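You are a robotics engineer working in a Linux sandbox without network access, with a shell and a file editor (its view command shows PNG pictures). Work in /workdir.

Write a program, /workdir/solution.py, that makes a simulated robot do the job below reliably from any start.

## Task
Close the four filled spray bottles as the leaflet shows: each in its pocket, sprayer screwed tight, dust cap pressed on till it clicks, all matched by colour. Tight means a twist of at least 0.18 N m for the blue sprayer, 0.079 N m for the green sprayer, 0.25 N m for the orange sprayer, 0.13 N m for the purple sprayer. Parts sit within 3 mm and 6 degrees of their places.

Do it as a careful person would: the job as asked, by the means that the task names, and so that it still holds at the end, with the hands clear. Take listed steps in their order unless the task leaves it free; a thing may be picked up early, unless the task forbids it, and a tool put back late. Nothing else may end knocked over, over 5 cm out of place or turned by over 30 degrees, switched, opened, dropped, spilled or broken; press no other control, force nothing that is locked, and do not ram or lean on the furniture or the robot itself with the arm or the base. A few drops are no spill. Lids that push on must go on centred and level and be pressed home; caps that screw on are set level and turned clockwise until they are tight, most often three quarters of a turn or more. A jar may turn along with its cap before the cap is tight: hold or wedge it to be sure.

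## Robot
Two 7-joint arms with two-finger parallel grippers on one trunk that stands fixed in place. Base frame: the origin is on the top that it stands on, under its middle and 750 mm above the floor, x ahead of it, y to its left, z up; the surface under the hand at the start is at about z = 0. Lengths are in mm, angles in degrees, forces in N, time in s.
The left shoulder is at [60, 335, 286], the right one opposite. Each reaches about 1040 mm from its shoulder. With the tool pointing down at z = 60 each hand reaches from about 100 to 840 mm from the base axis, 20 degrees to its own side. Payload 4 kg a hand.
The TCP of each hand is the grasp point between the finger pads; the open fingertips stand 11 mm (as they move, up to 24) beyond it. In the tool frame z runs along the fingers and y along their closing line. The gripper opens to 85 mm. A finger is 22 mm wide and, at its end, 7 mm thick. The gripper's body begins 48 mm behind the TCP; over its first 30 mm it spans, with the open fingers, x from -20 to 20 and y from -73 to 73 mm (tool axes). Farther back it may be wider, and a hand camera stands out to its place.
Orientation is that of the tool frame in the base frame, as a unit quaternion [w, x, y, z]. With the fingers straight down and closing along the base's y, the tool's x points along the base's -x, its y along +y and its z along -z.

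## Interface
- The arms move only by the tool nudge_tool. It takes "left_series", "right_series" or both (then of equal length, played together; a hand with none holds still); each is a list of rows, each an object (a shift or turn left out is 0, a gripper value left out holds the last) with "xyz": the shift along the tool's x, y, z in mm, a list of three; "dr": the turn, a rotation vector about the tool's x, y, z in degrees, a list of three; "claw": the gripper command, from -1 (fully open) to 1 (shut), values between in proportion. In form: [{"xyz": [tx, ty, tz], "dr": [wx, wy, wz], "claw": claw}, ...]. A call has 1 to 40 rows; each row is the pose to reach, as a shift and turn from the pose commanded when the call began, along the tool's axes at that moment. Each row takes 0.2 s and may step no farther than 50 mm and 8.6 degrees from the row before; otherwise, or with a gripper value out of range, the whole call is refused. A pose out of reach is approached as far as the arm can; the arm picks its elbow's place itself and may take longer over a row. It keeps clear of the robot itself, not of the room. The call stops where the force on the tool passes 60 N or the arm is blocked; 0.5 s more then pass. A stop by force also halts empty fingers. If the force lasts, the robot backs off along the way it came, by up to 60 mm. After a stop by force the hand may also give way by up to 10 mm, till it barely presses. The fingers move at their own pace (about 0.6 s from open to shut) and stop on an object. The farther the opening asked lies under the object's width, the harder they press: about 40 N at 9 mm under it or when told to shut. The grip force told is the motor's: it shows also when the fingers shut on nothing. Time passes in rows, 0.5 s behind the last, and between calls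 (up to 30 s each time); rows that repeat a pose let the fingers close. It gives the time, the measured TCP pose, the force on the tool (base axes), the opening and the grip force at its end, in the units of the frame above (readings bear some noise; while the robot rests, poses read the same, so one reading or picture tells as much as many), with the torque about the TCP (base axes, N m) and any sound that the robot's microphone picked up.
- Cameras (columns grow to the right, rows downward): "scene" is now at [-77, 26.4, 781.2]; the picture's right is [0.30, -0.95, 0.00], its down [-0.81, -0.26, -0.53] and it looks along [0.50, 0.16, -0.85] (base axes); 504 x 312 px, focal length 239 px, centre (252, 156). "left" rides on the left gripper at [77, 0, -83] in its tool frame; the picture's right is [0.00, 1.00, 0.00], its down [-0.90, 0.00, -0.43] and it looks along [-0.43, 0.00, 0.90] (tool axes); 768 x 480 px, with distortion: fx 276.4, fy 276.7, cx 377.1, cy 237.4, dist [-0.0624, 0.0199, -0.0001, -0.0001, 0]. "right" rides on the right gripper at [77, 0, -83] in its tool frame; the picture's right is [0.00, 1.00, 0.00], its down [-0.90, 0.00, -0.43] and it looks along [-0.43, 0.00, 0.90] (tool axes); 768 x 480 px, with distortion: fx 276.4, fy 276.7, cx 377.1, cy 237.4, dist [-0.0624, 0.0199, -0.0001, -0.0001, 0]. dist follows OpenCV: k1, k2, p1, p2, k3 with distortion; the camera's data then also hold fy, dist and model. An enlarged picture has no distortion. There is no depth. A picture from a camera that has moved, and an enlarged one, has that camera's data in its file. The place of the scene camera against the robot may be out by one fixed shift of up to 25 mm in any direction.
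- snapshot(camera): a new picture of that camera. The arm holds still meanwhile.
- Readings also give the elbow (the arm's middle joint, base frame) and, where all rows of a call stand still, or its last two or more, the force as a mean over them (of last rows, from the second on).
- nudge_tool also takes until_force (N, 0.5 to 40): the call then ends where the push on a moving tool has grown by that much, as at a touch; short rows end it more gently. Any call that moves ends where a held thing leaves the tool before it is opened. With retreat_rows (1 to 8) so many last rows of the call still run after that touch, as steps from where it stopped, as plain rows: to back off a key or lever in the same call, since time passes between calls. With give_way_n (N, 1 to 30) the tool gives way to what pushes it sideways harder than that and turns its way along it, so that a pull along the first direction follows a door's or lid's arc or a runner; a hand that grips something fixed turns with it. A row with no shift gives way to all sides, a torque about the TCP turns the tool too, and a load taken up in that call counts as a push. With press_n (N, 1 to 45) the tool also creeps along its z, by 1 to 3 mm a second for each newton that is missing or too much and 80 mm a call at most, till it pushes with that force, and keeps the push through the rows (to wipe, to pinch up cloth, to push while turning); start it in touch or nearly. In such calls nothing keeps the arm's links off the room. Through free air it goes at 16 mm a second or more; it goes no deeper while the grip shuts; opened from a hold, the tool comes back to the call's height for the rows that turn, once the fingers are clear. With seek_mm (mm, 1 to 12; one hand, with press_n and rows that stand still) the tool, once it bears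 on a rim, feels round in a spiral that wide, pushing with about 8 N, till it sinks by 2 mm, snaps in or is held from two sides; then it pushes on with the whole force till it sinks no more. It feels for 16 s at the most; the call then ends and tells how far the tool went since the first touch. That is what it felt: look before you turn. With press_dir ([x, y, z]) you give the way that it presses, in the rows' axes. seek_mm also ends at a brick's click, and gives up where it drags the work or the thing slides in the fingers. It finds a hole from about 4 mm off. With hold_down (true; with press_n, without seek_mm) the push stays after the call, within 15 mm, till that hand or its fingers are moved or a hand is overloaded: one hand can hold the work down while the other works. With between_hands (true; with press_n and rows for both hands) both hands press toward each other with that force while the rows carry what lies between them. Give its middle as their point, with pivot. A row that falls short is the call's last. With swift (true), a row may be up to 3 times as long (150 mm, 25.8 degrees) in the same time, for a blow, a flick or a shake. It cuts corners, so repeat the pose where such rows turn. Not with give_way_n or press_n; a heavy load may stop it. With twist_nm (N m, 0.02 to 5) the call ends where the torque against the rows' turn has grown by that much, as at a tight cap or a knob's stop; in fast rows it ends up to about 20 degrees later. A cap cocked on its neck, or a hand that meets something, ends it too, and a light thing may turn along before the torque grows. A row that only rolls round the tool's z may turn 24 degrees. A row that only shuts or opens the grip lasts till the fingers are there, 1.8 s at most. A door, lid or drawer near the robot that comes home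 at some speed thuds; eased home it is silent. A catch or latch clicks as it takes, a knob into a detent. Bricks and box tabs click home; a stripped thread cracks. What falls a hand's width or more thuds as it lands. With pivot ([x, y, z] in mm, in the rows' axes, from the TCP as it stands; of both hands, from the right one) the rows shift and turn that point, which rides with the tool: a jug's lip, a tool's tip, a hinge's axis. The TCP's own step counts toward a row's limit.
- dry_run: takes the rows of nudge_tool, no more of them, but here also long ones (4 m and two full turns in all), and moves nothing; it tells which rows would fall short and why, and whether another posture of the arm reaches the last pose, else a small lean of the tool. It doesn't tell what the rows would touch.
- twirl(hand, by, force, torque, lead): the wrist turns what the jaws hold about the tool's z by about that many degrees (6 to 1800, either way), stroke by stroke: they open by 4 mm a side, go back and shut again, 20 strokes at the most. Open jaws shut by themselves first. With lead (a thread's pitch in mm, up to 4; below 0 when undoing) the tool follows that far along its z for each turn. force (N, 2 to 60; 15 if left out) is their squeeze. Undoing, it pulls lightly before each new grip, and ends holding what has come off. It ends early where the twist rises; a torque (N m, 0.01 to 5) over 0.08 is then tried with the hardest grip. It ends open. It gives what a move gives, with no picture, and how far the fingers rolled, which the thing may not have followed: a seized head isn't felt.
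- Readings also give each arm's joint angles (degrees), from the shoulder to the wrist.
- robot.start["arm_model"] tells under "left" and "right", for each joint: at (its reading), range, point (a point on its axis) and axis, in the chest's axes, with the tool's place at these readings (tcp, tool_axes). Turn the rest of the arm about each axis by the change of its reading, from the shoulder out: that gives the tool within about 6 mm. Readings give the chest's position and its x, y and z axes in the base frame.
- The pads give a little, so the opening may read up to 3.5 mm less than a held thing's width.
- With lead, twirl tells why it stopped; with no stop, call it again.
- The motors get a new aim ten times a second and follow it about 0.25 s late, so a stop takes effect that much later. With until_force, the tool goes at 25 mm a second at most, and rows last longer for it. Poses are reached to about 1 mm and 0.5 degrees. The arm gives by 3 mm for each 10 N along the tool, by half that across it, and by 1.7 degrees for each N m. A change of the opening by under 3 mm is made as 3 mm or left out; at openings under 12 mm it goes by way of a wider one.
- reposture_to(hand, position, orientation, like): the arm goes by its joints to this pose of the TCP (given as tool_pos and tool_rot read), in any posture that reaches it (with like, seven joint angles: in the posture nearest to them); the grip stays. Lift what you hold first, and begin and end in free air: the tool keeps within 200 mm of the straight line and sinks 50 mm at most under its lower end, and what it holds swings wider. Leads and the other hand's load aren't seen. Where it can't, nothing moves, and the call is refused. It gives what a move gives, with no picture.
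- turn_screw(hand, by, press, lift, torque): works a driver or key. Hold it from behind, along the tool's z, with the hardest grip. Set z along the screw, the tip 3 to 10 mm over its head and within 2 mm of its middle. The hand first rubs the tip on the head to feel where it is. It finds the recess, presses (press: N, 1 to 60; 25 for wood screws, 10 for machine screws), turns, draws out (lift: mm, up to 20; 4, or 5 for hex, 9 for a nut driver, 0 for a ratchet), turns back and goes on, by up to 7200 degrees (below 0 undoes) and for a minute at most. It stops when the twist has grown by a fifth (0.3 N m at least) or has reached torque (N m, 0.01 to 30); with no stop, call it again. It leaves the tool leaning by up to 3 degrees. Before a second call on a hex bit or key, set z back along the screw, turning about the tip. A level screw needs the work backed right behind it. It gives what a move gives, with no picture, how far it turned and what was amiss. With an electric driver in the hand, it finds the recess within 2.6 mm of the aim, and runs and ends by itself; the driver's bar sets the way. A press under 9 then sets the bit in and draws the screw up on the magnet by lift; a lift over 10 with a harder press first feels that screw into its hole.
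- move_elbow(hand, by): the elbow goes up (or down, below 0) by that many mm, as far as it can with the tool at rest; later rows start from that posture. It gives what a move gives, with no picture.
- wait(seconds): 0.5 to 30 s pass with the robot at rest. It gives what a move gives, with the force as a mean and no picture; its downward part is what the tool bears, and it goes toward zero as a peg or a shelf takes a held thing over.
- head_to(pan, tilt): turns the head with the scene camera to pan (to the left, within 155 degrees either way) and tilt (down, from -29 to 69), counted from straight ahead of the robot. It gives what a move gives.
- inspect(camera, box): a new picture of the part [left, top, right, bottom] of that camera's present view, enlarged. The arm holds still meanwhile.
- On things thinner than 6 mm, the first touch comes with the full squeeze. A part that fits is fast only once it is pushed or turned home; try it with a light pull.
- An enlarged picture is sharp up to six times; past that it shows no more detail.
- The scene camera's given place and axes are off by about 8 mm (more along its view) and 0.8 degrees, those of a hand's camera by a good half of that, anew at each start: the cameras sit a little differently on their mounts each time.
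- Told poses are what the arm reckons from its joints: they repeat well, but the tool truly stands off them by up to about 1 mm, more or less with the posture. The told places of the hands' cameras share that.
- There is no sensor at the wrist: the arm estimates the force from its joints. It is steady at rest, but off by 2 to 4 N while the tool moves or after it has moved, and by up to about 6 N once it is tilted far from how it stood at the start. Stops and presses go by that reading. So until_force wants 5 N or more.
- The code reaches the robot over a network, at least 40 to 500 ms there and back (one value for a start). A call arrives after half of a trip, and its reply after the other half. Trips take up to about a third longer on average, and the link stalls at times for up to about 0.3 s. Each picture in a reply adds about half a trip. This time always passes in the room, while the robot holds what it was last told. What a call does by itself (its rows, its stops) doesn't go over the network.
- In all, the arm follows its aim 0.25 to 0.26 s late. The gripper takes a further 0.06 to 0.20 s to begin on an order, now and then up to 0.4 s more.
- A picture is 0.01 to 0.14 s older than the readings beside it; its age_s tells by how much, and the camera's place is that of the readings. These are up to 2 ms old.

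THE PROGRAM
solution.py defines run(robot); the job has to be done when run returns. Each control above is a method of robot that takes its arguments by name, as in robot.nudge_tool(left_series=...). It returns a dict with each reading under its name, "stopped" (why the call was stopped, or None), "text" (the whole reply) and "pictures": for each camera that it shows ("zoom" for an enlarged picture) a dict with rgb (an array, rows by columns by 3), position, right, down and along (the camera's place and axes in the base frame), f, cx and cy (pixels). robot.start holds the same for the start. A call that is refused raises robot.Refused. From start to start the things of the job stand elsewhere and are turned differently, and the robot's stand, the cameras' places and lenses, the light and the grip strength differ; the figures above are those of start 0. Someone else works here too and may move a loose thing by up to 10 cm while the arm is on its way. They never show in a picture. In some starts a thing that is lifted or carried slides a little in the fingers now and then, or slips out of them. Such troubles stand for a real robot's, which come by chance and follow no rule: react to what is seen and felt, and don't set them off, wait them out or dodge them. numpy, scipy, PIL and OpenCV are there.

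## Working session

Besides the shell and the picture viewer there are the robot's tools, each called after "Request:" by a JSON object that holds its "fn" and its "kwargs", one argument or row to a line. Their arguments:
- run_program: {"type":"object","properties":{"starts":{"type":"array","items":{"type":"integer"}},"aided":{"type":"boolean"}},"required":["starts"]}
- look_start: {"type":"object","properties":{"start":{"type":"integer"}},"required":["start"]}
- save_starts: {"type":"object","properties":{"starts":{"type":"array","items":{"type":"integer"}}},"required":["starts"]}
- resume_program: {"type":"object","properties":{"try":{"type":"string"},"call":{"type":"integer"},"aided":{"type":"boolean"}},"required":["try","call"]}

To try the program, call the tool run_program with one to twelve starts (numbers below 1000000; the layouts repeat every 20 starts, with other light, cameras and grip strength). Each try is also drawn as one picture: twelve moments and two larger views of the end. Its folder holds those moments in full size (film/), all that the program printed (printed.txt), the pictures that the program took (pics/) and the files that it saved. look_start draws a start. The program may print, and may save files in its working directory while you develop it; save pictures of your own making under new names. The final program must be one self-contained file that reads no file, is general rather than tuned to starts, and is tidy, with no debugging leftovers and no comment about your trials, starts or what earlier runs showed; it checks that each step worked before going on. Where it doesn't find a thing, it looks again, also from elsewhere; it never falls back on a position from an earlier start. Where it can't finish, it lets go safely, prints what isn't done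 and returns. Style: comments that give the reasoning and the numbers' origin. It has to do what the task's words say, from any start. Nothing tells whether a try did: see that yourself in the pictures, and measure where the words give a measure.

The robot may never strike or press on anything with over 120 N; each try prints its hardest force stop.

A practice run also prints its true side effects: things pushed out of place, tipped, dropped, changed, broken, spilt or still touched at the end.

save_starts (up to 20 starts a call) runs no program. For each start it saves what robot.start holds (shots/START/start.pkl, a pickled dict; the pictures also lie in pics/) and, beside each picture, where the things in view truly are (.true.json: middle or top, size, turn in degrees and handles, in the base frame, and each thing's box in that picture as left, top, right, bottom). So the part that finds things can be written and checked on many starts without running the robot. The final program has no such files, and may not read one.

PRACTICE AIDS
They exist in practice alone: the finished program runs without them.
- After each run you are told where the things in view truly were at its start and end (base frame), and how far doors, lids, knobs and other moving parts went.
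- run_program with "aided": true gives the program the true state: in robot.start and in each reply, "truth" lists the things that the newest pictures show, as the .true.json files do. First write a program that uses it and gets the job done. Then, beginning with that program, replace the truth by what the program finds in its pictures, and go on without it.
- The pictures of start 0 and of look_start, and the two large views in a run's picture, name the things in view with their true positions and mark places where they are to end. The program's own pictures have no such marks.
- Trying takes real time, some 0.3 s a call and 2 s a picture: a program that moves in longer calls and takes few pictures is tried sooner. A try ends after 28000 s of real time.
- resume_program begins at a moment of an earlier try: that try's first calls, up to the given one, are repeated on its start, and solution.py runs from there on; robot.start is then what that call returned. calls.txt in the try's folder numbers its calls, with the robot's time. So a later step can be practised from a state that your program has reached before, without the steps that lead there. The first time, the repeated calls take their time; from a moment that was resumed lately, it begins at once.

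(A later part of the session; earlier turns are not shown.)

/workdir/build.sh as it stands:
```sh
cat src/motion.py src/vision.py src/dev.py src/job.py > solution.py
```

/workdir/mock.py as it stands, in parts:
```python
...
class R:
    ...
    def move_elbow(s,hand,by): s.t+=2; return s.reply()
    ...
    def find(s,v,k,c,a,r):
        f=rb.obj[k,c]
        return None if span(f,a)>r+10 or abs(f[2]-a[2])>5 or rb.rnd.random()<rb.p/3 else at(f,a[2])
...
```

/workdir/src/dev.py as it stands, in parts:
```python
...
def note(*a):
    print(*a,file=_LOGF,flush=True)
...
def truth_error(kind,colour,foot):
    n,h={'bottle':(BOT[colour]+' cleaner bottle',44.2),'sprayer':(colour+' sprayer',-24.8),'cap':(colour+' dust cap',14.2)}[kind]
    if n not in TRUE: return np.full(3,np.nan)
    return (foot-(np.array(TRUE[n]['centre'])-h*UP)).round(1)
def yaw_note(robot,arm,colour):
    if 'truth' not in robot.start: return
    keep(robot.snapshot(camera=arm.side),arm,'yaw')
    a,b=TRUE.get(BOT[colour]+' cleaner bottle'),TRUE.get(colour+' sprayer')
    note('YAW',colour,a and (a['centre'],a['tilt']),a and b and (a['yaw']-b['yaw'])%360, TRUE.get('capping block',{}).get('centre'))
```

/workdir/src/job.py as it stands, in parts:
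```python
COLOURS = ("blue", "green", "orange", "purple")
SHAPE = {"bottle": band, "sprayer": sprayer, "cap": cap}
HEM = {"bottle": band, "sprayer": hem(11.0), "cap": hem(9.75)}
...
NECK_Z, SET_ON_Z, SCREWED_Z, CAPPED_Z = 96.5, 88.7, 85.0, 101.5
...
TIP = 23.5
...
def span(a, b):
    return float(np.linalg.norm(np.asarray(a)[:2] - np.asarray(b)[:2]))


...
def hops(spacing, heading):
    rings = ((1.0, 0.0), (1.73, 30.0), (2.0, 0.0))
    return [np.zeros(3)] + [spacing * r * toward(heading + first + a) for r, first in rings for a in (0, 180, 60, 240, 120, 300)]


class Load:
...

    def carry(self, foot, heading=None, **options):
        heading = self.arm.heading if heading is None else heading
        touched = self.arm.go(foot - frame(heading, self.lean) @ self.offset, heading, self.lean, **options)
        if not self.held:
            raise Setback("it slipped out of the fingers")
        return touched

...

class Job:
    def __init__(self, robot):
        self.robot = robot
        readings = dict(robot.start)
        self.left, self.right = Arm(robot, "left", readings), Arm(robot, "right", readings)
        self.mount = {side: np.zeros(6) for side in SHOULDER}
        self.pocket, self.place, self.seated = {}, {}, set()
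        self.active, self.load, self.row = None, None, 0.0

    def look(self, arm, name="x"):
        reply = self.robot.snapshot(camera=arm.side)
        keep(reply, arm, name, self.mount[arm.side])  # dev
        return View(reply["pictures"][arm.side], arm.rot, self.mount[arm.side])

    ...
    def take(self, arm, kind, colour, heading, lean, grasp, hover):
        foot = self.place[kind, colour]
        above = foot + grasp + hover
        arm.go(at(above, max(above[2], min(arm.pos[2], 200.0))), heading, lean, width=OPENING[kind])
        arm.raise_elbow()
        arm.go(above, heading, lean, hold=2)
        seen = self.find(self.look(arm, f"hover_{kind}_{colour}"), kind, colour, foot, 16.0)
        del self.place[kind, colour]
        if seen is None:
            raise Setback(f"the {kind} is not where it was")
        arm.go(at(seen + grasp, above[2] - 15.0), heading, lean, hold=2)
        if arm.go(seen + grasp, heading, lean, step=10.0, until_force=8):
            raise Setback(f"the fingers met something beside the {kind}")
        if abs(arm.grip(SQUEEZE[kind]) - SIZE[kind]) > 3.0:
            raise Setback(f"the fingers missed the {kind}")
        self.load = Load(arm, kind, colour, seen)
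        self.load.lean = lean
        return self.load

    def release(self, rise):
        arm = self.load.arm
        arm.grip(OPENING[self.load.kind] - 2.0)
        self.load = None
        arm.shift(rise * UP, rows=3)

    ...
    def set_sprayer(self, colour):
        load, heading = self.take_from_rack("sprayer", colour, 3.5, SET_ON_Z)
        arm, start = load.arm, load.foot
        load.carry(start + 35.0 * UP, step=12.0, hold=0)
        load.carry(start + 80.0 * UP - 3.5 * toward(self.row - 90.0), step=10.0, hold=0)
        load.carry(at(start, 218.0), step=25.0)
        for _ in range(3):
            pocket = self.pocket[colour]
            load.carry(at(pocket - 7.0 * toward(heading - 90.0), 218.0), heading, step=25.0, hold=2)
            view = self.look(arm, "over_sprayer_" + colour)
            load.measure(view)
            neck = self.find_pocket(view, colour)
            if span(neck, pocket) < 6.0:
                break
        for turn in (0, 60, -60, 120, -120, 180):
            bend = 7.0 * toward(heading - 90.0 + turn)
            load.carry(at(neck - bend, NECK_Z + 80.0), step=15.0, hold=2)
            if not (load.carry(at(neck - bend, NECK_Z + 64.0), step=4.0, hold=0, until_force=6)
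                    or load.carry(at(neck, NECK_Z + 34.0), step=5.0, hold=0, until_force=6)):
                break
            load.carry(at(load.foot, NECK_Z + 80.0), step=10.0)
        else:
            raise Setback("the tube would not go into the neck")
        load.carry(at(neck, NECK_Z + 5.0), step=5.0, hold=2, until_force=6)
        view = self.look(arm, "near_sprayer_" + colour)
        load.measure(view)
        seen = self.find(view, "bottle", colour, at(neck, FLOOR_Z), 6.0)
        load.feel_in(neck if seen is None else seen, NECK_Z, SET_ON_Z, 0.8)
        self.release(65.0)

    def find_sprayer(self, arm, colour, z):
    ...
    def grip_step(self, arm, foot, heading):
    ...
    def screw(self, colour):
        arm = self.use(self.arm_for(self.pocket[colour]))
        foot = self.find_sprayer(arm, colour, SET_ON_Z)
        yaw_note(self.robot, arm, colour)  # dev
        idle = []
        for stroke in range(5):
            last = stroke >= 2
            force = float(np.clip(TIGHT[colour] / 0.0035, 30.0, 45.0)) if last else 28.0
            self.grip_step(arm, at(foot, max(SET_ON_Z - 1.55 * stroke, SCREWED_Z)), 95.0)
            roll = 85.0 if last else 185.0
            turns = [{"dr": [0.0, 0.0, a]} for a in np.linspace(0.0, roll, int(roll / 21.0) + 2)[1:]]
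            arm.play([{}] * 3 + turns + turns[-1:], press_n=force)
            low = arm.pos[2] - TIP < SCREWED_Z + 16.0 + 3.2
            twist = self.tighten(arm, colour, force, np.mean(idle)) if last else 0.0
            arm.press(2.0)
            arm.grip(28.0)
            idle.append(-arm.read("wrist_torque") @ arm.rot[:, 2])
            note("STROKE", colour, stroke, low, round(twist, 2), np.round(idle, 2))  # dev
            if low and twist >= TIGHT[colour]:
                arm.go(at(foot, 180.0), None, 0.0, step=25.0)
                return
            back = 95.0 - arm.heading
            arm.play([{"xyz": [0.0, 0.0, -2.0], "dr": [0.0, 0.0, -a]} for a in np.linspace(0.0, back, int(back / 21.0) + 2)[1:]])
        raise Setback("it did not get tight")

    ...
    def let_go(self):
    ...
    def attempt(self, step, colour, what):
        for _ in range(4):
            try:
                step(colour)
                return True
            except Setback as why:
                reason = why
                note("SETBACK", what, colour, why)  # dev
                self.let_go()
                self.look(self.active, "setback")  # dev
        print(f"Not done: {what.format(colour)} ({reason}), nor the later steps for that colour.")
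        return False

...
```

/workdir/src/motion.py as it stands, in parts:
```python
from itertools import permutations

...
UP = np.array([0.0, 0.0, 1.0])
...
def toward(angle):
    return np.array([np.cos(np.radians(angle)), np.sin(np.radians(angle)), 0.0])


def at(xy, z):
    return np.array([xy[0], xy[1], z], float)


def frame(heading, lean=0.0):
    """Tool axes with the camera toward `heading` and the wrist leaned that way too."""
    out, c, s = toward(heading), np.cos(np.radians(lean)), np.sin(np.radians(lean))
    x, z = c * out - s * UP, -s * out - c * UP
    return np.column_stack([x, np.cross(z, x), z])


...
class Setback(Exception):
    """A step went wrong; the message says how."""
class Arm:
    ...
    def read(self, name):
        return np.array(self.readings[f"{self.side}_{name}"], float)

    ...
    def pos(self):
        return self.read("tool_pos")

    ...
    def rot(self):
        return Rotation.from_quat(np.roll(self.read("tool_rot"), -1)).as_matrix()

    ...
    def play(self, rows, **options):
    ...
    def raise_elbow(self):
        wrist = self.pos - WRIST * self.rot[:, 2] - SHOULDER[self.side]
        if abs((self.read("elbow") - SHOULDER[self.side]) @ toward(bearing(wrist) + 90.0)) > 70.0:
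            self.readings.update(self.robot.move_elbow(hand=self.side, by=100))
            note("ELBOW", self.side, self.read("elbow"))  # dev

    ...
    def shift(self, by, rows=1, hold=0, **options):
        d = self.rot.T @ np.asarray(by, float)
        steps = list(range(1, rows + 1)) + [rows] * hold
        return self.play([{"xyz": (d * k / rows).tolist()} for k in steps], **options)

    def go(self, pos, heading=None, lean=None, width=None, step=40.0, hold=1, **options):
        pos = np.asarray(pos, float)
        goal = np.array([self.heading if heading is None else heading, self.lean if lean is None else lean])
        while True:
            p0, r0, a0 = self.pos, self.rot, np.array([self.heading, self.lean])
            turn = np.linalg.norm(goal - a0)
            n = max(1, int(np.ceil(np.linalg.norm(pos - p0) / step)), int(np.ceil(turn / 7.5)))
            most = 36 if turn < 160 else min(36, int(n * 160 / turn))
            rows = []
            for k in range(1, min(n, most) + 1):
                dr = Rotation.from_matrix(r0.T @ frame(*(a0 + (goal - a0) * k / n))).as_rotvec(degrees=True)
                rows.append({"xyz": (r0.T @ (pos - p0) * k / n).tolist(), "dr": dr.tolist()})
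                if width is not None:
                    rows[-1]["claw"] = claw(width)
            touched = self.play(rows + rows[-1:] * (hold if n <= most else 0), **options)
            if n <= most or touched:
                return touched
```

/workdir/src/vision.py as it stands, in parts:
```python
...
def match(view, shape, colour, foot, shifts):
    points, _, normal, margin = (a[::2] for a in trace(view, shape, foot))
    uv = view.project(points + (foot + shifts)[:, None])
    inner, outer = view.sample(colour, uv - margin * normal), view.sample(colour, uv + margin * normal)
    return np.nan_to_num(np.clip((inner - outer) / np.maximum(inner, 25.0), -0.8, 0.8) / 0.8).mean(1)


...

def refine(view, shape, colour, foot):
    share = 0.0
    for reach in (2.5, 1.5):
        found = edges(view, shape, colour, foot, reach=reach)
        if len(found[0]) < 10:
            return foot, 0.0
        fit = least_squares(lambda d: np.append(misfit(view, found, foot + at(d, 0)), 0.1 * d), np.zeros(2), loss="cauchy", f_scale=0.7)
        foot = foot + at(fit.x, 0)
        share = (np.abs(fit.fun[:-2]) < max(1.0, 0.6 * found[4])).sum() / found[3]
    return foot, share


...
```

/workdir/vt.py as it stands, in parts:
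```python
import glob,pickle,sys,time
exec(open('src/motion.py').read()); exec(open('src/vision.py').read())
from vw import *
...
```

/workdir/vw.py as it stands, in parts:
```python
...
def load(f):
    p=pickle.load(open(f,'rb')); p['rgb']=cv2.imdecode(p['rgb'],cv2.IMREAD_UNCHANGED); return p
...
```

```bash
cd /workdir; mkdir -p old/src_021 && cp src/*.py old/src_021/; python3 - <<'E'
import re
def sub(path, old, new, n=1):
    s=open(path).read()
    assert s.count(old)>=1, (path, old)
    s=s.replace(old,new) if n==0 else s.replace(old,new,n)
    open(path,'w').write(s)

# motion: chunk turns, keep the elbow up before long moves
sub('src/motion.py','''        while True:
            p0, r0, a0 = self.pos, self.rot, np.array([self.heading, self.lean])
            turn = np.linalg.norm(goal - a0)
            n = max(1, int(np.ceil(np.linalg.norm(pos - p0) / step)), int(np.ceil(turn / 7.5)))
            most = 36 if turn < 160 else min(36, int(n * 160 / turn))
''','''        while True:
            if self.side == "left" and (np.linalg.norm((pos - self.pos)[:2]) > 40.0 or abs(goal[0] - self.heading) > 30.0):
                self.raise_elbow()
            p0, r0, a0 = self.pos, self.rot, np.array([self.heading, self.lean])
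            turn = np.linalg.norm(goal - a0)
            n = max(1, int(np.ceil(np.linalg.norm(pos - p0) / step)), int(np.ceil(turn / 7.5)))
            most = 36 if turn < 100 else min(36, int(n * 100 / turn))
''')
sub('src/motion.py','''            self.readings.update(self.robot.move_elbow(hand=self.side, by=100))
''','''            with suppress(self.robot.Refused):
                self.readings.update(self.robot.move_elbow(hand=self.side, by=100))
''')
sub('src/motion.py','from itertools import permutations','from contextlib import suppress\nfrom itertools import permutations')

sub('src/vision.py','''def refine(view, shape, colour, foot):
    share = 0.0''','''def refine(view, shape, colour, foot, free=np.eye(3)[:2]):
    share = 0.0''')
sub('src/vision.py','foot + at(d, 0)), 0.1 * d)','foot + d @ free), 0.1 * d)')
sub('src/vision.py','foot = foot + at(fit.x, 0)','foot = foot + fit.x @ free')

s=open('src/job.py').read()
a=s.index('    def carry(self, foot, heading=None'); b=s.index('class Job:')
s=s[:a]+'''    def carry(self, foot, heading=None, tilt=0.0, **options):
        heading = self.arm.heading if heading is None else heading
        lean = self.lean + tilt
        touched = self.arm.go(foot - frame(heading, lean) @ self.offset, heading, lean, **options)
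        if not self.held:
            raise Setback("it slipped out of the fingers")
        return touched

    def measure(self, view, lifted=True):
        outline, lower, foot = SHAPE[self.kind], HEM[self.kind], self.foot
        dz = 0.0  # dev
        if lifted:
            drops = np.arange(-20.0, 3.1)[:, None] * UP
            score = match(view, outline, self.colour, foot, drops) + match(view, lower, self.colour, foot, drops)
            sunk, share = refine(view, lower, self.colour, foot + drops[score.argmax()], np.array([self.arm.rot[:, 1], UP]))
            dz = (round(sunk[2] - foot[2], 1), drops[score.argmax()][2], round(share, 2))  # dev
            if share > 0.4 and sunk[2] < foot[2] - 2.0:
                foot = sunk
        seen, share = refine(view, lower, self.colour, foot)
        note("INHAND", self.kind, self.colour, lifted, dz, round(share, 2), (self.arm.rot.T @ (seen - self.foot)).round(1), "err", truth_error(self.kind, self.colour, seen))  # dev
        if share > 0.4:
            self.offset = self.arm.rot.T @ (seen - self.arm.pos)

    def lower(self, xy, rim, seat):
        above = at(xy, rim + 3.0)
        self.carry(above, hold=2)
        if span(self.foot, above) > 0.4:
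            self.carry(above, hold=2)
        before = self.foot  # dev
        self.sink(seat)
        note("HOP", self.kind, self.colour, self.arm.rot.T @ at(before - xy, 0), self.foot[2].round(1))  # dev
        return self.foot[2] < seat + 0.4 * (rim - seat)

    def sink(self, seat):
        way = self.foot[2] - seat + 4.0
        self.arm.shift(-way * UP, rows=int(way / 2.0) + 1, hold=1, until_force=6)
        if not self.held:
            raise Setback("it slipped out of the fingers")

    def feel_in(self, xy, rim, seat, spacing):
        if not any(self.lower(xy + hop, rim, seat) for hop in hops(spacing, self.arm.heading)):
            raise Setback("it would not go in")

    def hook_on(self, xy):
        if self.lower(xy, NECK_Z, SET_ON_Z):
            return
        rim, out, across = self.foot[2], toward(self.arm.heading), toward(self.arm.heading + 90.0)
        for aside, deeper in ((0.0, 0.0), (1.2, 0.5), (-1.2, 1.0)):
            aim = at(xy + aside * across, rim - deeper)
            self.carry(aim + 4.0 * UP)
            self.carry(aim + 2.5 * out + 4.0 * UP, tilt=10.0)
            self.carry(aim + 2.5 * out + 0.3 * UP, tilt=10.0, step=2.0)
            a = self.foot - aim  # dev
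            self.carry(aim - 1.5 * out, tilt=10.0, step=1.0, hold=0)
            b = self.foot - aim  # dev
            self.carry(aim - 2.5 * out - 3.5 * UP, tilt=10.0, step=1.0, until_force=6)
            c = self.foot - aim  # dev
            if self.foot[2] < aim[2] - 2.0:
                self.carry(at(xy, self.foot[2] - 0.5), until_force=6)
                self.sink(rim - (NECK_Z - SET_ON_Z))
            note("HOOK", self.colour, aside, round(rim, 1), *[np.array([v @ out, v @ across, v[2]]).round(1) for v in (a, b, c)], (self.foot[2] - rim).round(1))  # dev
            if self.foot[2] < rim - 5.5:
                return
        raise Setback("the collar would not go over the neck")


'''+s[b:]
open('src/job.py','w').write(s)

sub('src/job.py','''        self.load.lean = lean
        return self.load''','''        self.load.lean = lean
        self.load.measure(self.look(arm, f"gripped_{kind}_{colour}"), lifted=False)
        return self.load''')
sub('src/job.py','''        load.feel_in(neck if seen is None else seen, NECK_Z, SET_ON_Z, 0.8)
        self.release(65.0)
''','''        load.hook_on(neck if seen is None else seen)
        self.release(55.0)
        self.find(self.look(arm, "set_" + colour), "sprayer", colour, at(neck, SET_ON_Z), 10.0)  # dev
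''')
sub('src/job.py','''        foot = self.find_sprayer(arm, colour, SET_ON_Z)
        yaw_note(self.robot, arm, colour)  # dev
        idle = []
        for stroke in range(5):
            last = stroke >= 2
''','''        foot = self.find_sprayer(arm, colour, self.collar_z[colour])
        yaw_note(self.robot, arm, colour)  # dev
        idle = []
        for stroke in range(5):
            last = self.collar_z[colour] < SCREWED_Z + 1.0
''')
sub('src/job.py','''            self.grip_step(arm, at(foot, max(SET_ON_Z - 1.55 * stroke, SCREWED_Z)), 95.0)
''','''            self.grip_step(arm, at(foot, self.collar_z[colour]), 95.0)
            idle.append(-arm.read("wrist_torque") @ arm.rot[:, 2])
''')
sub('src/job.py','''            low = arm.pos[2] - TIP''','''            self.collar_z[colour] = max(self.collar_z[colour] - 1.55, SCREWED_Z)
            low = arm.pos[2] - TIP''')
sub('src/job.py','''            arm.play([{"xyz": [0.0, 0.0, -2.0], "dr": [0.0, 0.0, -a]} for a in np.linspace(0.0, back, int(back / 21.0) + 2)[1:]])
''','''            arm.play([{"dr": [0.0, 0.0, -a]} for a in np.linspace(0.0, back, int(back / 21.0) + 2)[1:]])
            arm.raise_elbow()
''')
sub('src/job.py','''        self.active, self.load, self.row = None, None, 0.0
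''','''        self.collar_z = dict.fromkeys(COLOURS, SET_ON_Z)
        self.active, self.load, self.row = None, None, 0.0
''')
sub('src/job.py','''                self.let_go()
                self.look''','''                with suppress(Setback):
                    self.let_go()
                self.look''')
E
cat mock.py
```

```text
"""Kinematic stand-in for the robot with faked vision: only catches coding errors in the control flow."""
import sys, os, random, tempfile, numpy as np
src=open('/workdir/solution.py').read(); os.chdir(tempfile.mkdtemp())
G={}; exec(compile(src,'solution.py','exec'),G); globals().update({k:v for k,v in G.items() if not k.startswith('__')})
class R:
    class Refused(Exception): pass
    def __init__(s,seed,p):
        s.rnd=random.Random(seed); s.p=p; s.t=0; s.n=0
        s.pose={'left':[np.array([385.,494,370]),frame(180)],'right':[np.array([373.,51,268]),frame(180)]}
        s.w={'left':85.,'right':85.}; s.F={'left':0.,'right':0.}; s.hold={'left':None,'right':None}
        bx=s.rnd.choice([230,300]); by=s.rnd.choice([200,270])
        s.pk={c:np.array([bx+i*37.5,by+j*37.5,30.]) for c,(i,j) in zip(COLOURS,((1,1),(1,-1),(-1,1),(-1,-1)))}
        s.obj={}
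        for k,c in enumerate(COLOURS):
            s.obj['bottle',c]=np.array([bx-5+98*(k%2),by-170-60*(k//2),4.]); s.obj['sprayer',c]=np.array([bx-30+50*k,by+150,82.]); s.obj['cap',c]=np.array([bx-30+50*k,by+200,82.])
        s.start=s.reply()
    def reply(s,stop=None,text=''):
        d={'stopped':stop,'text':text,'time':s.t}
        for h,(p,r) in s.pose.items():
            j7=wrap(bearing(r[:,0])-bearing(p-SHOULDER[h]))*(1 if h=='right' else -1)
            d.update({h+'_tool_pos':p.round(1),h+'_tool_rot':np.roll(Rotation.from_matrix(r).as_quat(),1),h+'_grip_width':s.w[h],h+'_gripper_force':0,h+'_force':np.array([0,0,s.F[h]]),h+'_wrist_torque':np.array([0,0,s.F[h]*0.009*s.rnd.uniform(.6,1.6)]),h+'_joint angles':[0]*6+[j7],h+'_elbow':SHOULDER[h]+(0,s.rnd.uniform(-90,90),400)})
        return d
    def move_elbow(s,hand,by): s.t+=2; return s.reply()
    def wait(s,seconds): return s.reply()
    def snapshot(s,camera): return {}
    def nudge_tool(s,left_series=None,right_series=None,until_force=None,press_n=None,pivot=None):
        h='left' if left_series else 'right'; rows=left_series or right_series; s.n+=1; s.t+=0.8+0.2*len(rows)
        assert 1<=len(rows)<=40,len(rows)
        p0,r0=s.pose[h]; pv=np.array(pivot or (0,0,0.)); text=''; s.F[h]=0
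        for row in rows:
            r=r0@Rotation.from_rotvec(row.get('dr',[0,0,0]),degrees=True).as_matrix(); p=p0+r0@(np.array(row.get('xyz',[0,0,0.]))+pv)-r@pv
            pp,pr=s.pose[h]; d=Rotation.from_matrix(pr.T@r).as_rotvec(degrees=True)
            assert np.linalg.norm(p-pp)<=50 and np.linalg.norm(d)<=(24 if np.abs(d[:2]).max()<1e-3 else 8.6),(row,d,p-pp)
            s.pose[h]=[p,r]
            if s.hold[h]:
                key,off=s.hold[h]; f=p+r@off
                if s.rnd.random()<s.p/150: s.hold[h]=None; s.w[h]=SQUEEZE[key[0]]; s.obj[key]=s.home; return s.reply('the held thing left the tool')
                near=span(f,s.pk[key[1]])<9
                low={'bottle':8,'sprayer':88.7,'cap':102}[key[0]] if near else s.home[2]
                if near and until_force and s.rnd.random()<s.p: low={'bottle':27,'sprayer':96.5,'cap':126}[key[0]]
                s.obj[key]=f
                if until_force and f[2]<low: s.pose[h][0]=p+(low-f[2])*UP; s.obj[key]=at(f,low); return s.reply('changed by as much as was asked')
            if 'claw' in row:
                w=(1-row['claw'])*42.5; s.w[h]=w
                if s.hold[h] and w>SIZE[s.hold[h][0][0]]: s.hold[h]=None
                if len(rows)==1:
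                    for key,f in s.obj.items():
                        tip=p+TIP*r[:,2]
                        if span(f,tip)<6 and 0<tip[2]-f[2]<(50 if key[0]=='bottle' else 22) and w<SIZE[key[0]]:
                            if w==0: s.w[h]=16.5
                            else: s.w[h]=SIZE[key[0]]; s.hold[h]=(key,r.T@(f-p)); s.home=f.copy()
        if press_n:
            s.F[h]=press_n
            if press_n>15 and s.rnd.random()>s.p: text='heard: snap'
        return s.reply(None,text)
for seed in range(int(sys.argv[1])):
    rb=R(seed,0 if seed==0 else 0.3 if seed%2 else 0.1); J=G['Job']
    J.look=lambda s,arm,name=0:None
    J.find_rings=lambda s,v,a,r:{c:p.copy() for c,p in rb.pk.items()}
    J.calibrate=lambda s,arm:arm.go(at(s.block,195),-80,0)
    J.find_pocket=lambda s,v,c:rb.pk[c].copy()
    def find(s,v,k,c,a,r):
        f=rb.obj[k,c]
        return None if span(f,a)>r+10 or abs(f[2]-a[2])>5 or rb.rnd.random()<rb.p/3 else at(f,a[2])
    J.find=find; G['Load'].measure=lambda s,v:None
    if 'mock_patch' in G: G['mock_patch'](J,rb)
    G['run'](rb); print('seed',seed,'t',round(rb.t),'calls',rb.n,[round(f[2]) for f in rb.obj.values()])
```

```bash
cd /workdir; sed -i 's/(24 if np.abs(d\[:2\]).max()<1e-3 else 8.6)/(24 if np.abs(d[:2]).max()<1e-3 and np.linalg.norm(p-pp)<1e-3 and not any(row.get("xyz",[0])) and pivot is None else 8.6)/; s/G\[.Load.\].measure=lambda s,v:None/G["Load"].measure=lambda s,v,lifted=0:None/' mock.py; sh build.sh; python3 mock.py 6 2>&1 | tail -20
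```

```text
seed 0 t 576 calls 296 [8, 89, 102, 8, 89, 102, 8, 89, 102, 8, 89, 102]
Not done: the purple sprayer onto its bottle (the sprayer is not where it was), nor the later steps for that colour.
Not done: the blue sprayer onto its bottle (the collar would not go over the neck), nor the later steps for that colour.
Not done: the orange cap pressed on (it would not go in), nor the later steps for that colour.
Not done: the green cap pressed on (it would not go in), nor the later steps for that colour.
seed 1 t 1886 calls 829 [8, 82, 82, 8, 89, 82, 8, 89, 82, 8, 82, 82]
Not done: the blue sprayer screwed tight (the sprayer does not sit on its bottle), nor the later steps for that colour.
seed 2 t 804 calls 379 [8, 89, 82, 8, 89, 102, 8, 89, 102, 8, 89, 102]
Not done: the green bottle into its pocket (it would not go in), nor the later steps for that colour.
Not done: the orange bottle into its pocket (the held thing left the tool), nor the later steps for that colour.
Not done: the purple cap pressed on (it would not go in), nor the later steps for that colour.
Not done: the blue cap pressed on (the held thing left the tool), nor the later steps for that colour.
seed 3 t 2382 calls 999 [8, 89, 82, 4, 82, 82, 4, 82, 82, 8, 89, 82]
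seed 4 t 883 calls 423 [8, 89, 102, 8, 89, 102, 8, 89, 102, 8, 89, 102]
Not done: the green bottle into its pocket (the held thing left the tool), nor the later steps for that colour.
Not done: the purple cap pressed on (it would not go in), nor the later steps for that colour.
Not done: the orange cap pressed on (the held thing left the tool), nor the later steps for that colour.
Not done: the blue cap pressed on (the held thing left the tool), nor the later steps for that colour.
seed 5 t 2224 calls 947 [8, 89, 82, 4, 82, 82, 8, 89, 82, 8, 89, 82]
```

Request:
{"fn": "run_program", "kwargs": {
  "starts": [0,3,5,8,14,15,16,17,19,27,33,38],
  "aided": true
}}

```text
start 0: the program ran to its end; ended at 1282 s after 761 calls; force stops 0; side effects: none; picture: runs/022_start0/film.png
truly, at the start (base frame, mm): fresh cleaner bottle middle [300.0, 75.0, 48.0], turned 4.0 degrees; mint cleaner bottle middle [397.0, 81.0, 48.0], turned 44.0 degrees; orange cleaner bottle middle [303.0, 15.0, 48.0], turned 84.0 degrees; lavender cleaner bottle middle [401.0, 21.0, 48.0], turned 124.0 degrees; blue sprayer middle [308.0, 376.0, 57.0], turned -80.0 degrees; blue dust cap middle [250.0, 416.0, 96.0], turned 10.0 degrees; green sprayer middle [406.0, 393.0, 57.0], turned -80.0 degrees; green dust cap middle [299.0, 425.0, 96.0], turned 10.0 degrees; orange sprayer middle [259.0, 367.0, 57.0], turned -80.0 degrees; orange dust cap middle [348.0, 434.0, 96.0], turned 10.0 degrees; purple sprayer middle [357.0, 384.0, 57.0], turned -80.0 degrees; purple dust cap middle [397.0, 442.0, 96.0], turned 10.0 degrees; filled bottle tray middle [350.0, 48.0, 6.0], turned -86.0 degrees; green sprayer button middle [406.0, 393.0, 114.0], slid to -0.0 (shut 0.0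, open 6.0); purple sprayer button middle [357.0, 384.0, 114.0], slid to -0.0 (shut 0.0, open 6.0); blue sprayer button middle [308.0, 376.0, 114.0], slid to -0.0 (shut 0.0, open 6.0)
truly, at the end (base frame, mm): fresh cleaner bottle middle [339.0, 258.0, 52.0], turned -67.0 degrees; mint cleaner bottle middle [340.0, 183.0, 52.0], turned -43.0 degrees; orange cleaner bottle middle [265.0, 258.0, 52.0], turned -70.0 degrees; lavender cleaner bottle middle [264.0, 184.0, 52.0], turned 54.0 degrees; blue sprayer middle [339.0, 258.0, 60.0], turned 139.0 degrees; blue dust cap middle [339.0, 258.0, 116.0], turned -16.0 degrees; green sprayer middle [340.0, 183.0, 60.0], turned 110.0 degrees; green dust cap middle [340.0, 183.0, 116.0], turned -30.0 degrees; orange sprayer middle [265.0, 258.0, 60.0], turned 58.0 degrees; orange dust cap middle [265.0, 258.0, 116.0], turned -21.0 degrees; dust cap middle [395.0, -248.0, 112.0], turned 40.0 degrees; black spray button middle [395.0, -248.0, 113.0], slid to -0.0 (shut 0.0, open 6.0); sprayer middle [395.0, -248.0, 56.0], turned 40.0 degrees; dust cap middle [472.0, -277.0, 112.0], turned -70.0 degrees; white spray button middle [472.0, -277.0, 113.0], slid to -0.0 (shut 0.0, open 6.0); sprayer middle [472.0, -277.0, 56.0], turned -70.0 degrees
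truly, parts that move: green sprayer button slides from 0 (shut) to 6 (open) mm: -0 at the start, -0 to -0 on the way, -0 at the end; purple sprayer button slides from 0 (shut) to 6 (open) mm: -0 at the start, -0 to -0 on the way, -0 at the end; blue sprayer button slides from 0 (shut) to 6 (open) mm: -0 at the start, -0 to -0 on the way, -0 at the end; orange sprayer button slides from 0 (shut) to 6 (open) mm: -0 at the start, -0 to -0 on the way, -0 at the end; black spray button slides from 0 (shut) to 6 (open) mm: -0 at the start, -0 to -0 on the way, -0 at the end; white spray button slides from 0 (shut) to 6 (open) mm: -0 at the start, -0 to -0 on the way, -0 at the end
Not done: the purple cap pressed on (the cap is nowhere to be seen standing), nor the later steps for that colour.
Not done: the orange cap pressed on (the cap is nowhere to be seen standing), nor the later steps for that colour.
Not done: the green cap pressed on (the cap is nowhere to be seen standing), nor the later steps for that colour.
Not done: the blue cap pressed on (the cap is not where it was), nor the later steps for that colour.

start 3: the program ran to its end; ended at 1330 s after 840 calls; force stops 0; side effects: none; picture: runs/022_start3/film.png
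truly, at the start (base frame, mm): fresh cleaner bottle middle [217.0, 124.0, 48.0], turned -15.0 degrees; mint cleaner bottle middle [311.0, 99.0, 48.0], turned 25.0 degrees; orange cleaner bottle middle [202.0, 66.0, 48.0], turned 65.0 degrees; lavender cleaner bottle middle [296.0, 41.0, 48.0], turned 105.0 degrees; green sprayer middle [308.0, 470.0, 57.0], turned -74.0 degrees; purple dust cap middle [294.0, 518.0, 96.0], turned 16.0 degrees; green sprayer button middle [308.0, 470.0, 114.0], slid to -0.0 (shut 0.0, open 6.0); capping leaflet middle [561.0, 129.0, 133.0], turned -105.0 degrees; green pump head middle [679.0, 502.0, 160.0], slid to -0.0 (shut 0.0, open 11.0); filled bottle tray middle [256.0, 83.0, 6.0], turned -105.0 degrees; green pump swivel middle [678.0, 499.0, 136.0], turned to 0.0 degrees (shut 0.0, open 90.0); dust cap middle [295.0, -198.0, 112.0], turned 40.0 degrees; black spray button middle [295.0, -198.0, 113.0], slid to -0.0 (shut 0.0, open 6.0); pink spray button middle [452.0, -195.0, 106.0], slid to -0.0 (shut 0.0, open 6.0); dust cap middle [648.0, 596.0, 108.0], turned -91.0 degrees; white spray button middle [648.0, 596.0, 109.0], slid to -0.0 (shut 0.0, open 6.0)
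truly, at the end (base frame, mm): fresh cleaner bottle middle [276.0, 308.0, 52.0], turned 107.0 degrees; mint cleaner bottle middle [274.0, 233.0, 52.0], turned -40.0 degrees; orange cleaner bottle middle [201.0, 308.0, 52.0], turned 111.0 degrees; lavender cleaner bottle middle [199.0, 233.0, 52.0], turned 35.0 degrees; blue sprayer middle [276.0, 308.0, 60.0], turned -21.0 degrees; blue dust cap middle [276.0, 308.0, 116.0], turned -8.0 degrees; green sprayer middle [274.0, 233.0, 60.0], turned 134.0 degrees; green dust cap middle [274.0, 233.0, 116.0], turned -26.0 degrees; orange sprayer middle [201.0, 308.0, 60.0], turned -76.0 degrees; orange dust cap middle [201.0, 308.0, 116.0], turned -11.0 degrees; purple sprayer middle [199.0, 233.0, 60.0], turned 119.0 degrees; purple dust cap middle [199.0, 233.0, 116.0], turned -36.0 degrees; dust cap middle [372.0, -227.0, 112.0], turned -70.0 degrees; white spray button middle [372.0, -227.0, 113.0], slid to -0.0 (shut 0.0, open 6.0); dust cap middle [295.0, -198.0, 112.0], turned 40.0 degrees; black spray button middle [295.0, -198.0, 113.0], slid to -0.0 (shut 0.0, open 6.0)
truly, parts that move: green sprayer button slides from 0 (shut) to 6 (open) mm: -0 at the start, -0 to -0 on the way, -0 at the end; green pump head slides from 0 (shut) to 11 (open) mm: -0 at the start, -0 to -0 on the way, -0 at the end; green pump swivel turns from 0 (shut) to 90 (open) degrees: 0 at the start, 0 to 0 on the way, 0 at the end; black spray button slides from 0 (shut) to 6 (open) mm: -0 at the start, -0 to -0 on the way, -0 at the end; pink spray button slides from 0 (shut) to 6 (open) mm: -0 at the start, -0 to -0 on the way, -0 at the end; white spray button slides from 0 (shut) to 6 (open) mm: -0 at the start, -0 to -0 on the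 way, -0 at the end; purple sprayer button slides from 0 (shut) to 6 (open) mm: -0 at the start, -0 to -0 on the way, -0 at the end; blue sprayer button slides from 0 (shut) to 6 (open) mm: -0 at the start, -0 to -0 on the way, -0 at the end
Not done: the purple cap pressed on (the cap is not where it was), nor the later steps for that colour.
Not done: the orange cap pressed on (the cap is nowhere to be seen standing), nor the later steps for that colour.
Not done: the green cap pressed on (the cap is nowhere to be seen standing), nor the later steps for that colour.
Not done: the blue cap pressed on (the cap is nowhere to be seen standing), nor the later steps for that colour.

start 5: the program ran to its end; ended at 1285 s after 811 calls; force stops 0; side effects: none; picture: runs/022_start5/film.png
truly, at the start (base frame, mm): fresh cleaner bottle middle [297.0, 47.0, 48.0], turned 6.0 degrees; mint cleaner bottle middle [394.0, 57.0, 48.0], turned 46.0 degrees; orange cleaner bottle middle [303.0, -12.0, 48.0], turned 86.0 degrees; lavender cleaner bottle middle [400.0, -3.0, 48.0], turned 126.0 degrees; blue sprayer middle [316.0, 380.0, 57.0], turned -78.0 degrees; blue dust cap middle [256.0, 418.0, 96.0], turned 12.0 degrees; green sprayer middle [413.0, 401.0, 57.0], turned -78.0 degrees; green dust cap middle [305.0, 429.0, 96.0], turned 12.0 degrees; orange sprayer middle [267.0, 369.0, 57.0], turned -78.0 degrees; orange dust cap middle [354.0, 439.0, 96.0], turned 12.0 degrees; purple sprayer middle [364.0, 390.0, 57.0], turned -78.0 degrees; purple dust cap middle [403.0, 449.0, 96.0], turned 12.0 degrees; green sprayer button middle [413.0, 401.0, 114.0], slid to -0.0 (shut 0.0, open 6.0); filled bottle tray middle [348.0, 22.0, 6.0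], turned -84.0 degrees; purple sprayer button middle [364.0, 390.0, 114.0], slid to -0.0 (shut 0.0, open 6.0); blue sprayer button middle [316.0, 380.0, 114.0], slid to -0.0 (shut 0.0, open 6.0)
truly, at the end (base frame, mm): fresh cleaner bottle middle [339.0, 259.0, 52.0], turned 120.0 degrees; mint cleaner bottle middle [394.0, 57.0, 48.0], turned 46.0 degrees; orange cleaner bottle middle [266.0, 259.0, 52.0], turned 53.0 degrees; lavender cleaner bottle middle [400.0, -3.0, 48.0], turned 126.0 degrees; blue sprayer middle [339.0, 259.0, 60.0], turned -41.0 degrees; blue dust cap middle [339.0, 259.0, 116.0], turned -15.0 degrees; green sprayer middle [413.0, 401.0, 57.0], turned -78.0 degrees; green dust cap middle [305.0, 429.0, 96.0], turned 12.0 degrees; orange sprayer middle [266.0, 259.0, 60.0], turned 151.0 degrees; orange dust cap middle [266.0, 259.0, 116.0], turned -20.0 degrees; purple sprayer middle [364.0, 390.0, 57.0], turned -78.0 degrees; purple dust cap middle [403.0, 449.0, 96.0], turned 12.0 degrees; dust cap middle [395.0, -248.0, 112.0], turned 40.0 degrees; black spray button middle [395.0, -248.0, 113.0], slid to -0.0 (shut 0.0, open 6.0); sprayer middle [395.0, -248.0, 56.0], turned 40.0 degrees; dust cap middle [472.0, -277.0, 112.0], turned -70.0 degrees
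truly, parts that move: green sprayer button slides from 0 (shut) to 6 (open) mm: -0 at the start, -0 to -0 on the way, -0 at the end; purple sprayer button slides from 0 (shut) to 6 (open) mm: -0 at the start, -0 to -0 on the way, -0 at the end; blue sprayer button slides from 0 (shut) to 6 (open) mm: -0 at the start, -0 to -0 on the way, -0 at the end; orange sprayer button slides from 0 (shut) to 6 (open) mm: -0 at the start, -0 to -0 on the way, -0 at the end; black spray button slides from 0 (shut) to 6 (open) mm: -0 at the start, -0 to -0 on the way, -0 at the end
Not done: the purple bottle into its pocket (the bottle is nowhere to be seen standing), nor the later steps for that colour.
Not done: the green bottle into its pocket (the bottle is nowhere to be seen standing), nor the later steps for that colour.
Not done: the orange cap pressed on (the cap is nowhere to be seen standing), nor the later steps for that colour.
Not done: the blue cap pressed on (the cap is not where it was), nor the later steps for that colour.

start 8: the program ran to its end; ended at 1352 s after 751 calls; force stops 0; side effects: none; picture: runs/022_start8/film.png
truly, at the start (base frame, mm): fresh cleaner bottle middle [310.0, 124.0, 48.0], turned 5.0 degrees; mint cleaner bottle middle [407.0, 134.0, 48.0], turned 45.0 degrees; orange cleaner bottle middle [315.0, 65.0, 48.0], turned 85.0 degrees; lavender cleaner bottle middle [412.0, 74.0, 48.0], turned 125.0 degrees; blue sprayer middle [287.0, 451.0, 57.0], turned -99.0 degrees; blue dust cap middle [246.0, 509.0, 96.0], turned -9.0 degrees; green sprayer middle [386.0, 435.0, 57.0], turned -99.0 degrees; green dust cap middle [295.0, 500.0, 96.0], turned -9.0 degrees; orange sprayer middle [238.0, 459.0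, 57.0], turned -99.0 degrees; orange dust cap middle [344.0, 492.0, 96.0], turned -9.0 degrees; purple sprayer middle [336.0, 443.0, 57.0], turned -99.0 degrees; purple dust cap middle [394.0, 484.0, 96.0], turned -9.0 degrees; green sprayer button middle [386.0, 435.0, 114.0], slid to -0.0 (shut 0.0, open 6.0); purple sprayer button middle [336.0, 443.0, 114.0], slid to -0.0 (shut 0.0, open 6.0); blue sprayer button middle [287.0, 451.0, 114.0], slid to -0.0 (shut 0.0, open 6.0); orange sprayer button middle [238.0, 459.0, 114.0], slid to -0.0 (shut 0.0, open 6.0)
truly, at the end (base frame, mm): fresh cleaner bottle middle [339.0, 308.0, 52.0], turned -140.0 degrees; mint cleaner bottle middle [339.0, 233.0, 52.0], turned -29.0 degrees; orange cleaner bottle middle [265.0, 309.0, 52.0], turned 126.0 degrees; lavender cleaner bottle middle [265.0, 234.0, 52.0], turned 54.0 degrees; blue sprayer middle [339.0, 308.0, 60.0], turned 74.0 degrees; blue dust cap middle [339.0, 308.0, 116.0], turned -5.0 degrees; green sprayer middle [339.0, 233.0, 60.0], turned 132.0 degrees; green dust cap middle [339.0, 233.0, 116.0], turned -20.0 degrees; orange sprayer middle [265.0, 309.0, 60.0], turned -98.0 degrees; orange dust cap middle [344.0, 492.0, 96.0], turned -9.0 degrees; purple sprayer middle [265.0, 234.0, 60.0], turned 127.0 degrees; purple dust cap middle [265.0, 234.0, 116.0], turned -28.0 degrees; dust cap middle [395.0, -198.0, 112.0], turned 40.0 degrees; black spray button middle [395.0, -198.0, 113.0], slid to -0.0 (shut 0.0, open 6.0); sprayer middle [395.0, -198.0, 56.0], turned 40.0 degrees; dust cap middle [472.0, -227.0, 112.0], turned -70.0 degrees
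truly, parts that move: green sprayer button slides from 0 (shut) to 6 (open) mm: -0 at the start, -0 to -0 on the way, -0 at the end; purple sprayer button slides from 0 (shut) to 6 (open) mm: -0 at the start, -0 to -0 on the way, -0 at the end; blue sprayer button slides from 0 (shut) to 6 (open) mm: -0 at the start, -0 to -0 on the way, -0 at the end; orange sprayer button slides from 0 (shut) to 6 (open) mm: -0 at the start, -0 to -0 on the way, -0 at the end; black spray button slides from 0 (shut) to 6 (open) mm: -0 at the start, -0 to -0 on the way, -0 at the end; white spray button slides from 0 (shut) to 6 (open) mm: -0 at the start, -0 to -0 on the way, -0 at the end; pink spray button slides from 0 (shut) to 6 (open) mm: -0 at the start, -0 to -0 on the way, -0 at the end
Not done: the orange sprayer screwed tight (stopped in row 2 (right hand): the arm was blocked; the commanded pose is now the measured one), nor the later steps for that colour.
Not done: the purple cap pressed on (the sprayer is not to be seen), nor the later steps for that colour.
Not done: the green cap pressed on (the cap is nowhere to be seen standing), nor the later steps for that colour.
Not done: the blue cap pressed on (the cap is nowhere to be seen standing), nor the later steps for that colour.

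start 14: the program ran to its end; ended at 1473 s after 925 calls; force stops 0; side effects: none; picture: runs/022_start14/film.png
truly, at the start (base frame, mm): fresh cleaner bottle middle [229.0, 56.0, 48.0], turned -1.0 degrees; mint cleaner bottle middle [327.0, 55.0, 48.0], turned 39.0 degrees; orange cleaner bottle middle [228.0, -4.0, 48.0], turned 79.0 degrees; lavender cleaner bottle middle [326.0, -5.0, 48.0], turned 119.0 degrees; blue sprayer middle [195.0, 411.0, 57.0], turned -94.0 degrees; green sprayer middle [295.0, 404.0, 57.0], turned -94.0 degrees; green dust cap middle [198.0, 461.0, 96.0], turned -4.0 degrees; orange dust cap middle [248.0, 458.0, 96.0], turned -4.0 degrees; purple sprayer middle [245.0, 408.0, 57.0], turned -94.0 degrees; purple dust cap middle [298.0, 454.0, 96.0], turned -4.0 degrees; green sprayer button middle [295.0, 404.0, 114.0], slid to -0.0 (shut 0.0, open 6.0); purple sprayer button middle [245.0, 408.0, 114.0], slid to -0.0 (shut 0.0, open 6.0); blue sprayer button middle [195.0, 411.0, 114.0], slid to -0.0 (shut 0.0, open 6.0); filled bottle tray middle [278.0, 26.0, 6.0], turned -91.0 degrees; dust cap middle [295.0, -248.0, 112.0], turned 40.0 degrees; black spray button middle [295.0, -248.0, 113.0], slid to -0.0 (shut 0.0, open 6.0)
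truly, at the end (base frame, mm): fresh cleaner bottle middle [261.0, 258.0, 52.0], turned -107.0 degrees; mint cleaner bottle middle [260.0, 184.0, 52.0], turned -30.0 degrees; orange cleaner bottle middle [186.0, 260.0, 52.0], turned -86.0 degrees; lavender cleaner bottle middle [185.0, 185.0, 52.0], turned 48.0 degrees; blue sprayer middle [261.0, 258.0, 60.0], turned 98.0 degrees; blue dust cap middle [261.0, 258.0, 116.0], turned -20.0 degrees; green sprayer middle [260.0, 184.0, 60.0], turned 118.0 degrees; green dust cap middle [260.0, 184.0, 116.0], turned -37.0 degrees; orange sprayer middle [186.0, 260.0, 60.0], turned 37.0 degrees; orange dust cap middle [186.0, 260.0, 116.0], turned -31.0 degrees; purple sprayer middle [185.0, 185.0, 60.0], turned 103.0 degrees; purple dust cap middle [185.0, 185.0, 116.0], turned -54.0 degrees; dust cap middle [295.0, -248.0, 112.0], turned 40.0 degrees; dust cap middle [372.0, -277.0, 112.0], turned -70.0 degrees; black spray button middle [295.0, -248.0, 113.0], slid to -0.0 (shut 0.0, open 6.0); white spray button middle [372.0, -277.0, 113.0], slid to -0.0 (shut 0.0, open 6.0)
truly, parts that move: green sprayer button slides from 0 (shut) to 6 (open) mm: -0 at the start, -0 to -0 on the way, -0 at the end; purple sprayer button slides from 0 (shut) to 6 (open) mm: -0 at the start, -0 to -0 on the way, -0 at the end; blue sprayer button slides from 0 (shut) to 6 (open) mm: -0 at the start, -0 to -0 on the way, -0 at the end; black spray button slides from 0 (shut) to 6 (open) mm: -0 at the start, -0 to -0 on the way, -0 at the end; orange sprayer button slides from 0 (shut) to 6 (open) mm: -0 at the start, -0 to -0 on the way, -0 at the end; white spray button slides from 0 (shut) to 6 (open) mm: -0 at the start, -0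 to -0 on the way, -0 at the end
Not done: the purple cap pressed on (stopped in row 6 (left hand): the arm was blocked (upper arm on something outside); the commanded pose is now the measured one), nor the later steps for that colour.
Not done: the orange cap pressed on (the cap is not where it was), nor the later steps for that colour.
Not done: the green cap pressed on (the cap is not where it was), nor the later steps for that colour.
Not done: the blue cap pressed on (the cap is not where it was), nor the later steps for that colour.

start 15: the program ran to its end; ended at 1616 s after 1133 calls; force stops 0; side effects: none; picture: runs/022_start15/film.png
truly, at the start (base frame, mm): fresh cleaner bottle middle [303.0, 59.0, 48.0], turned -5.0 degrees; mint cleaner bottle middle [400.0, 51.0, 48.0], turned 35.0 degrees; orange cleaner bottle middle [298.0, -1.0, 48.0], turned 75.0 degrees; lavender cleaner bottle middle [395.0, -9.0, 48.0], turned 115.0 degrees; blue sprayer middle [321.0, 373.0, 57.0], turned -85.0 degrees; blue dust cap middle [267.0, 419.0, 96.0], turned 5.0 degrees; green sprayer middle [421.0, 381.0, 57.0], turned -85.0 degrees; green dust cap middle [317.0, 423.0, 96.0], turned 5.0 degrees; orange sprayer middle [271.0, 369.0, 57.0], turned -85.0 degrees; orange dust cap middle [367.0, 427.0, 96.0], turned 5.0 degrees; purple sprayer middle [371.0, 377.0, 57.0], turned -85.0 degrees; purple dust cap middle [417.0, 431.0, 96.0], turned 5.0 degrees; purple sprayer button middle [371.0, 377.0, 114.0], slid to -0.0 (shut 0.0, open 6.0); green sprayer button middle [421.0, 381.0, 114.0], slid to -0.0 (shut 0.0, open 6.0); blue sprayer button middle [321.0, 373.0, 114.0], slid to -0.0 (shut 0.0, open 6.0); orange sprayer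 button middle [271.0, 369.0, 114.0], slid to -0.0 (shut 0.0, open 6.0)
truly, at the end (base frame, mm): fresh cleaner bottle middle [340.0, 259.0, 52.0], turned -82.0 degrees; mint cleaner bottle middle [339.0, 184.0, 52.0], turned -36.0 degrees; orange cleaner bottle middle [265.0, 260.0, 52.0], turned 100.0 degrees; lavender cleaner bottle middle [264.0, 185.0, 52.0], turned 45.0 degrees; blue sprayer middle [340.0, 259.0, 60.0], turned 135.0 degrees; blue dust cap middle [340.0, 259.0, 116.0], turned -15.0 degrees; green sprayer middle [339.0, 184.0, 60.0], turned 126.0 degrees; green dust cap middle [339.0, 184.0, 116.0], turned -29.0 degrees; orange sprayer middle [265.0, 260.0, 60.0], turned -123.0 degrees; orange dust cap middle [367.0, 427.0, 96.0], turned 5.0 degrees; dust cap middle [395.0, -248.0, 112.0], turned 40.0 degrees; black spray button middle [395.0, -248.0, 113.0], slid to -0.0 (shut 0.0, open 6.0); sprayer middle [395.0, -248.0, 56.0], turned 40.0 degrees; dust cap middle [472.0, -277.0, 112.0], turned -70.0 degrees; white spray button middle [472.0, -277.0, 113.0], slid to -0.0 (shut 0.0, open 6.0); sprayer middle [472.0, -277.0, 56.0], turned -70.0 degrees
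truly, parts that move: purple sprayer button slides from 0 (shut) to 6 (open) mm: -0 at the start, -0 to -0 on the way, -0 at the end; green sprayer button slides from 0 (shut) to 6 (open) mm: -0 at the start, -0 to -0 on the way, -0 at the end; blue sprayer button slides from 0 (shut) to 6 (open) mm: -0 at the start, -0 to -0 on the way, -0 at the end; orange sprayer button slides from 0 (shut) to 6 (open) mm: -0 at the start, -0 to -0 on the way, -0 at the end; black spray button slides from 0 (shut) to 6 (open) mm: -0 at the start, -0 to -0 on the way, -0 at the end; white spray button slides from 0 (shut) to 6 (open) mm: -0 at the start, -0 to -0 on the way, -0 at the end
Not done: the orange sprayer screwed tight (it did not get tight), nor the later steps for that colour.
Not done: the purple cap pressed on (the sprayer is not to be seen), nor the later steps for that colour.
Not done: the green cap pressed on (the cap is nowhere to be seen standing), nor the later steps for that colour.
Not done: the blue cap pressed on (the cap is not where it was), nor the later steps for that colour.

start 16: the program ran to its end; ended at 1226 s after 816 calls; force stops 0; side effects: none; picture: runs/022_start16/film.png
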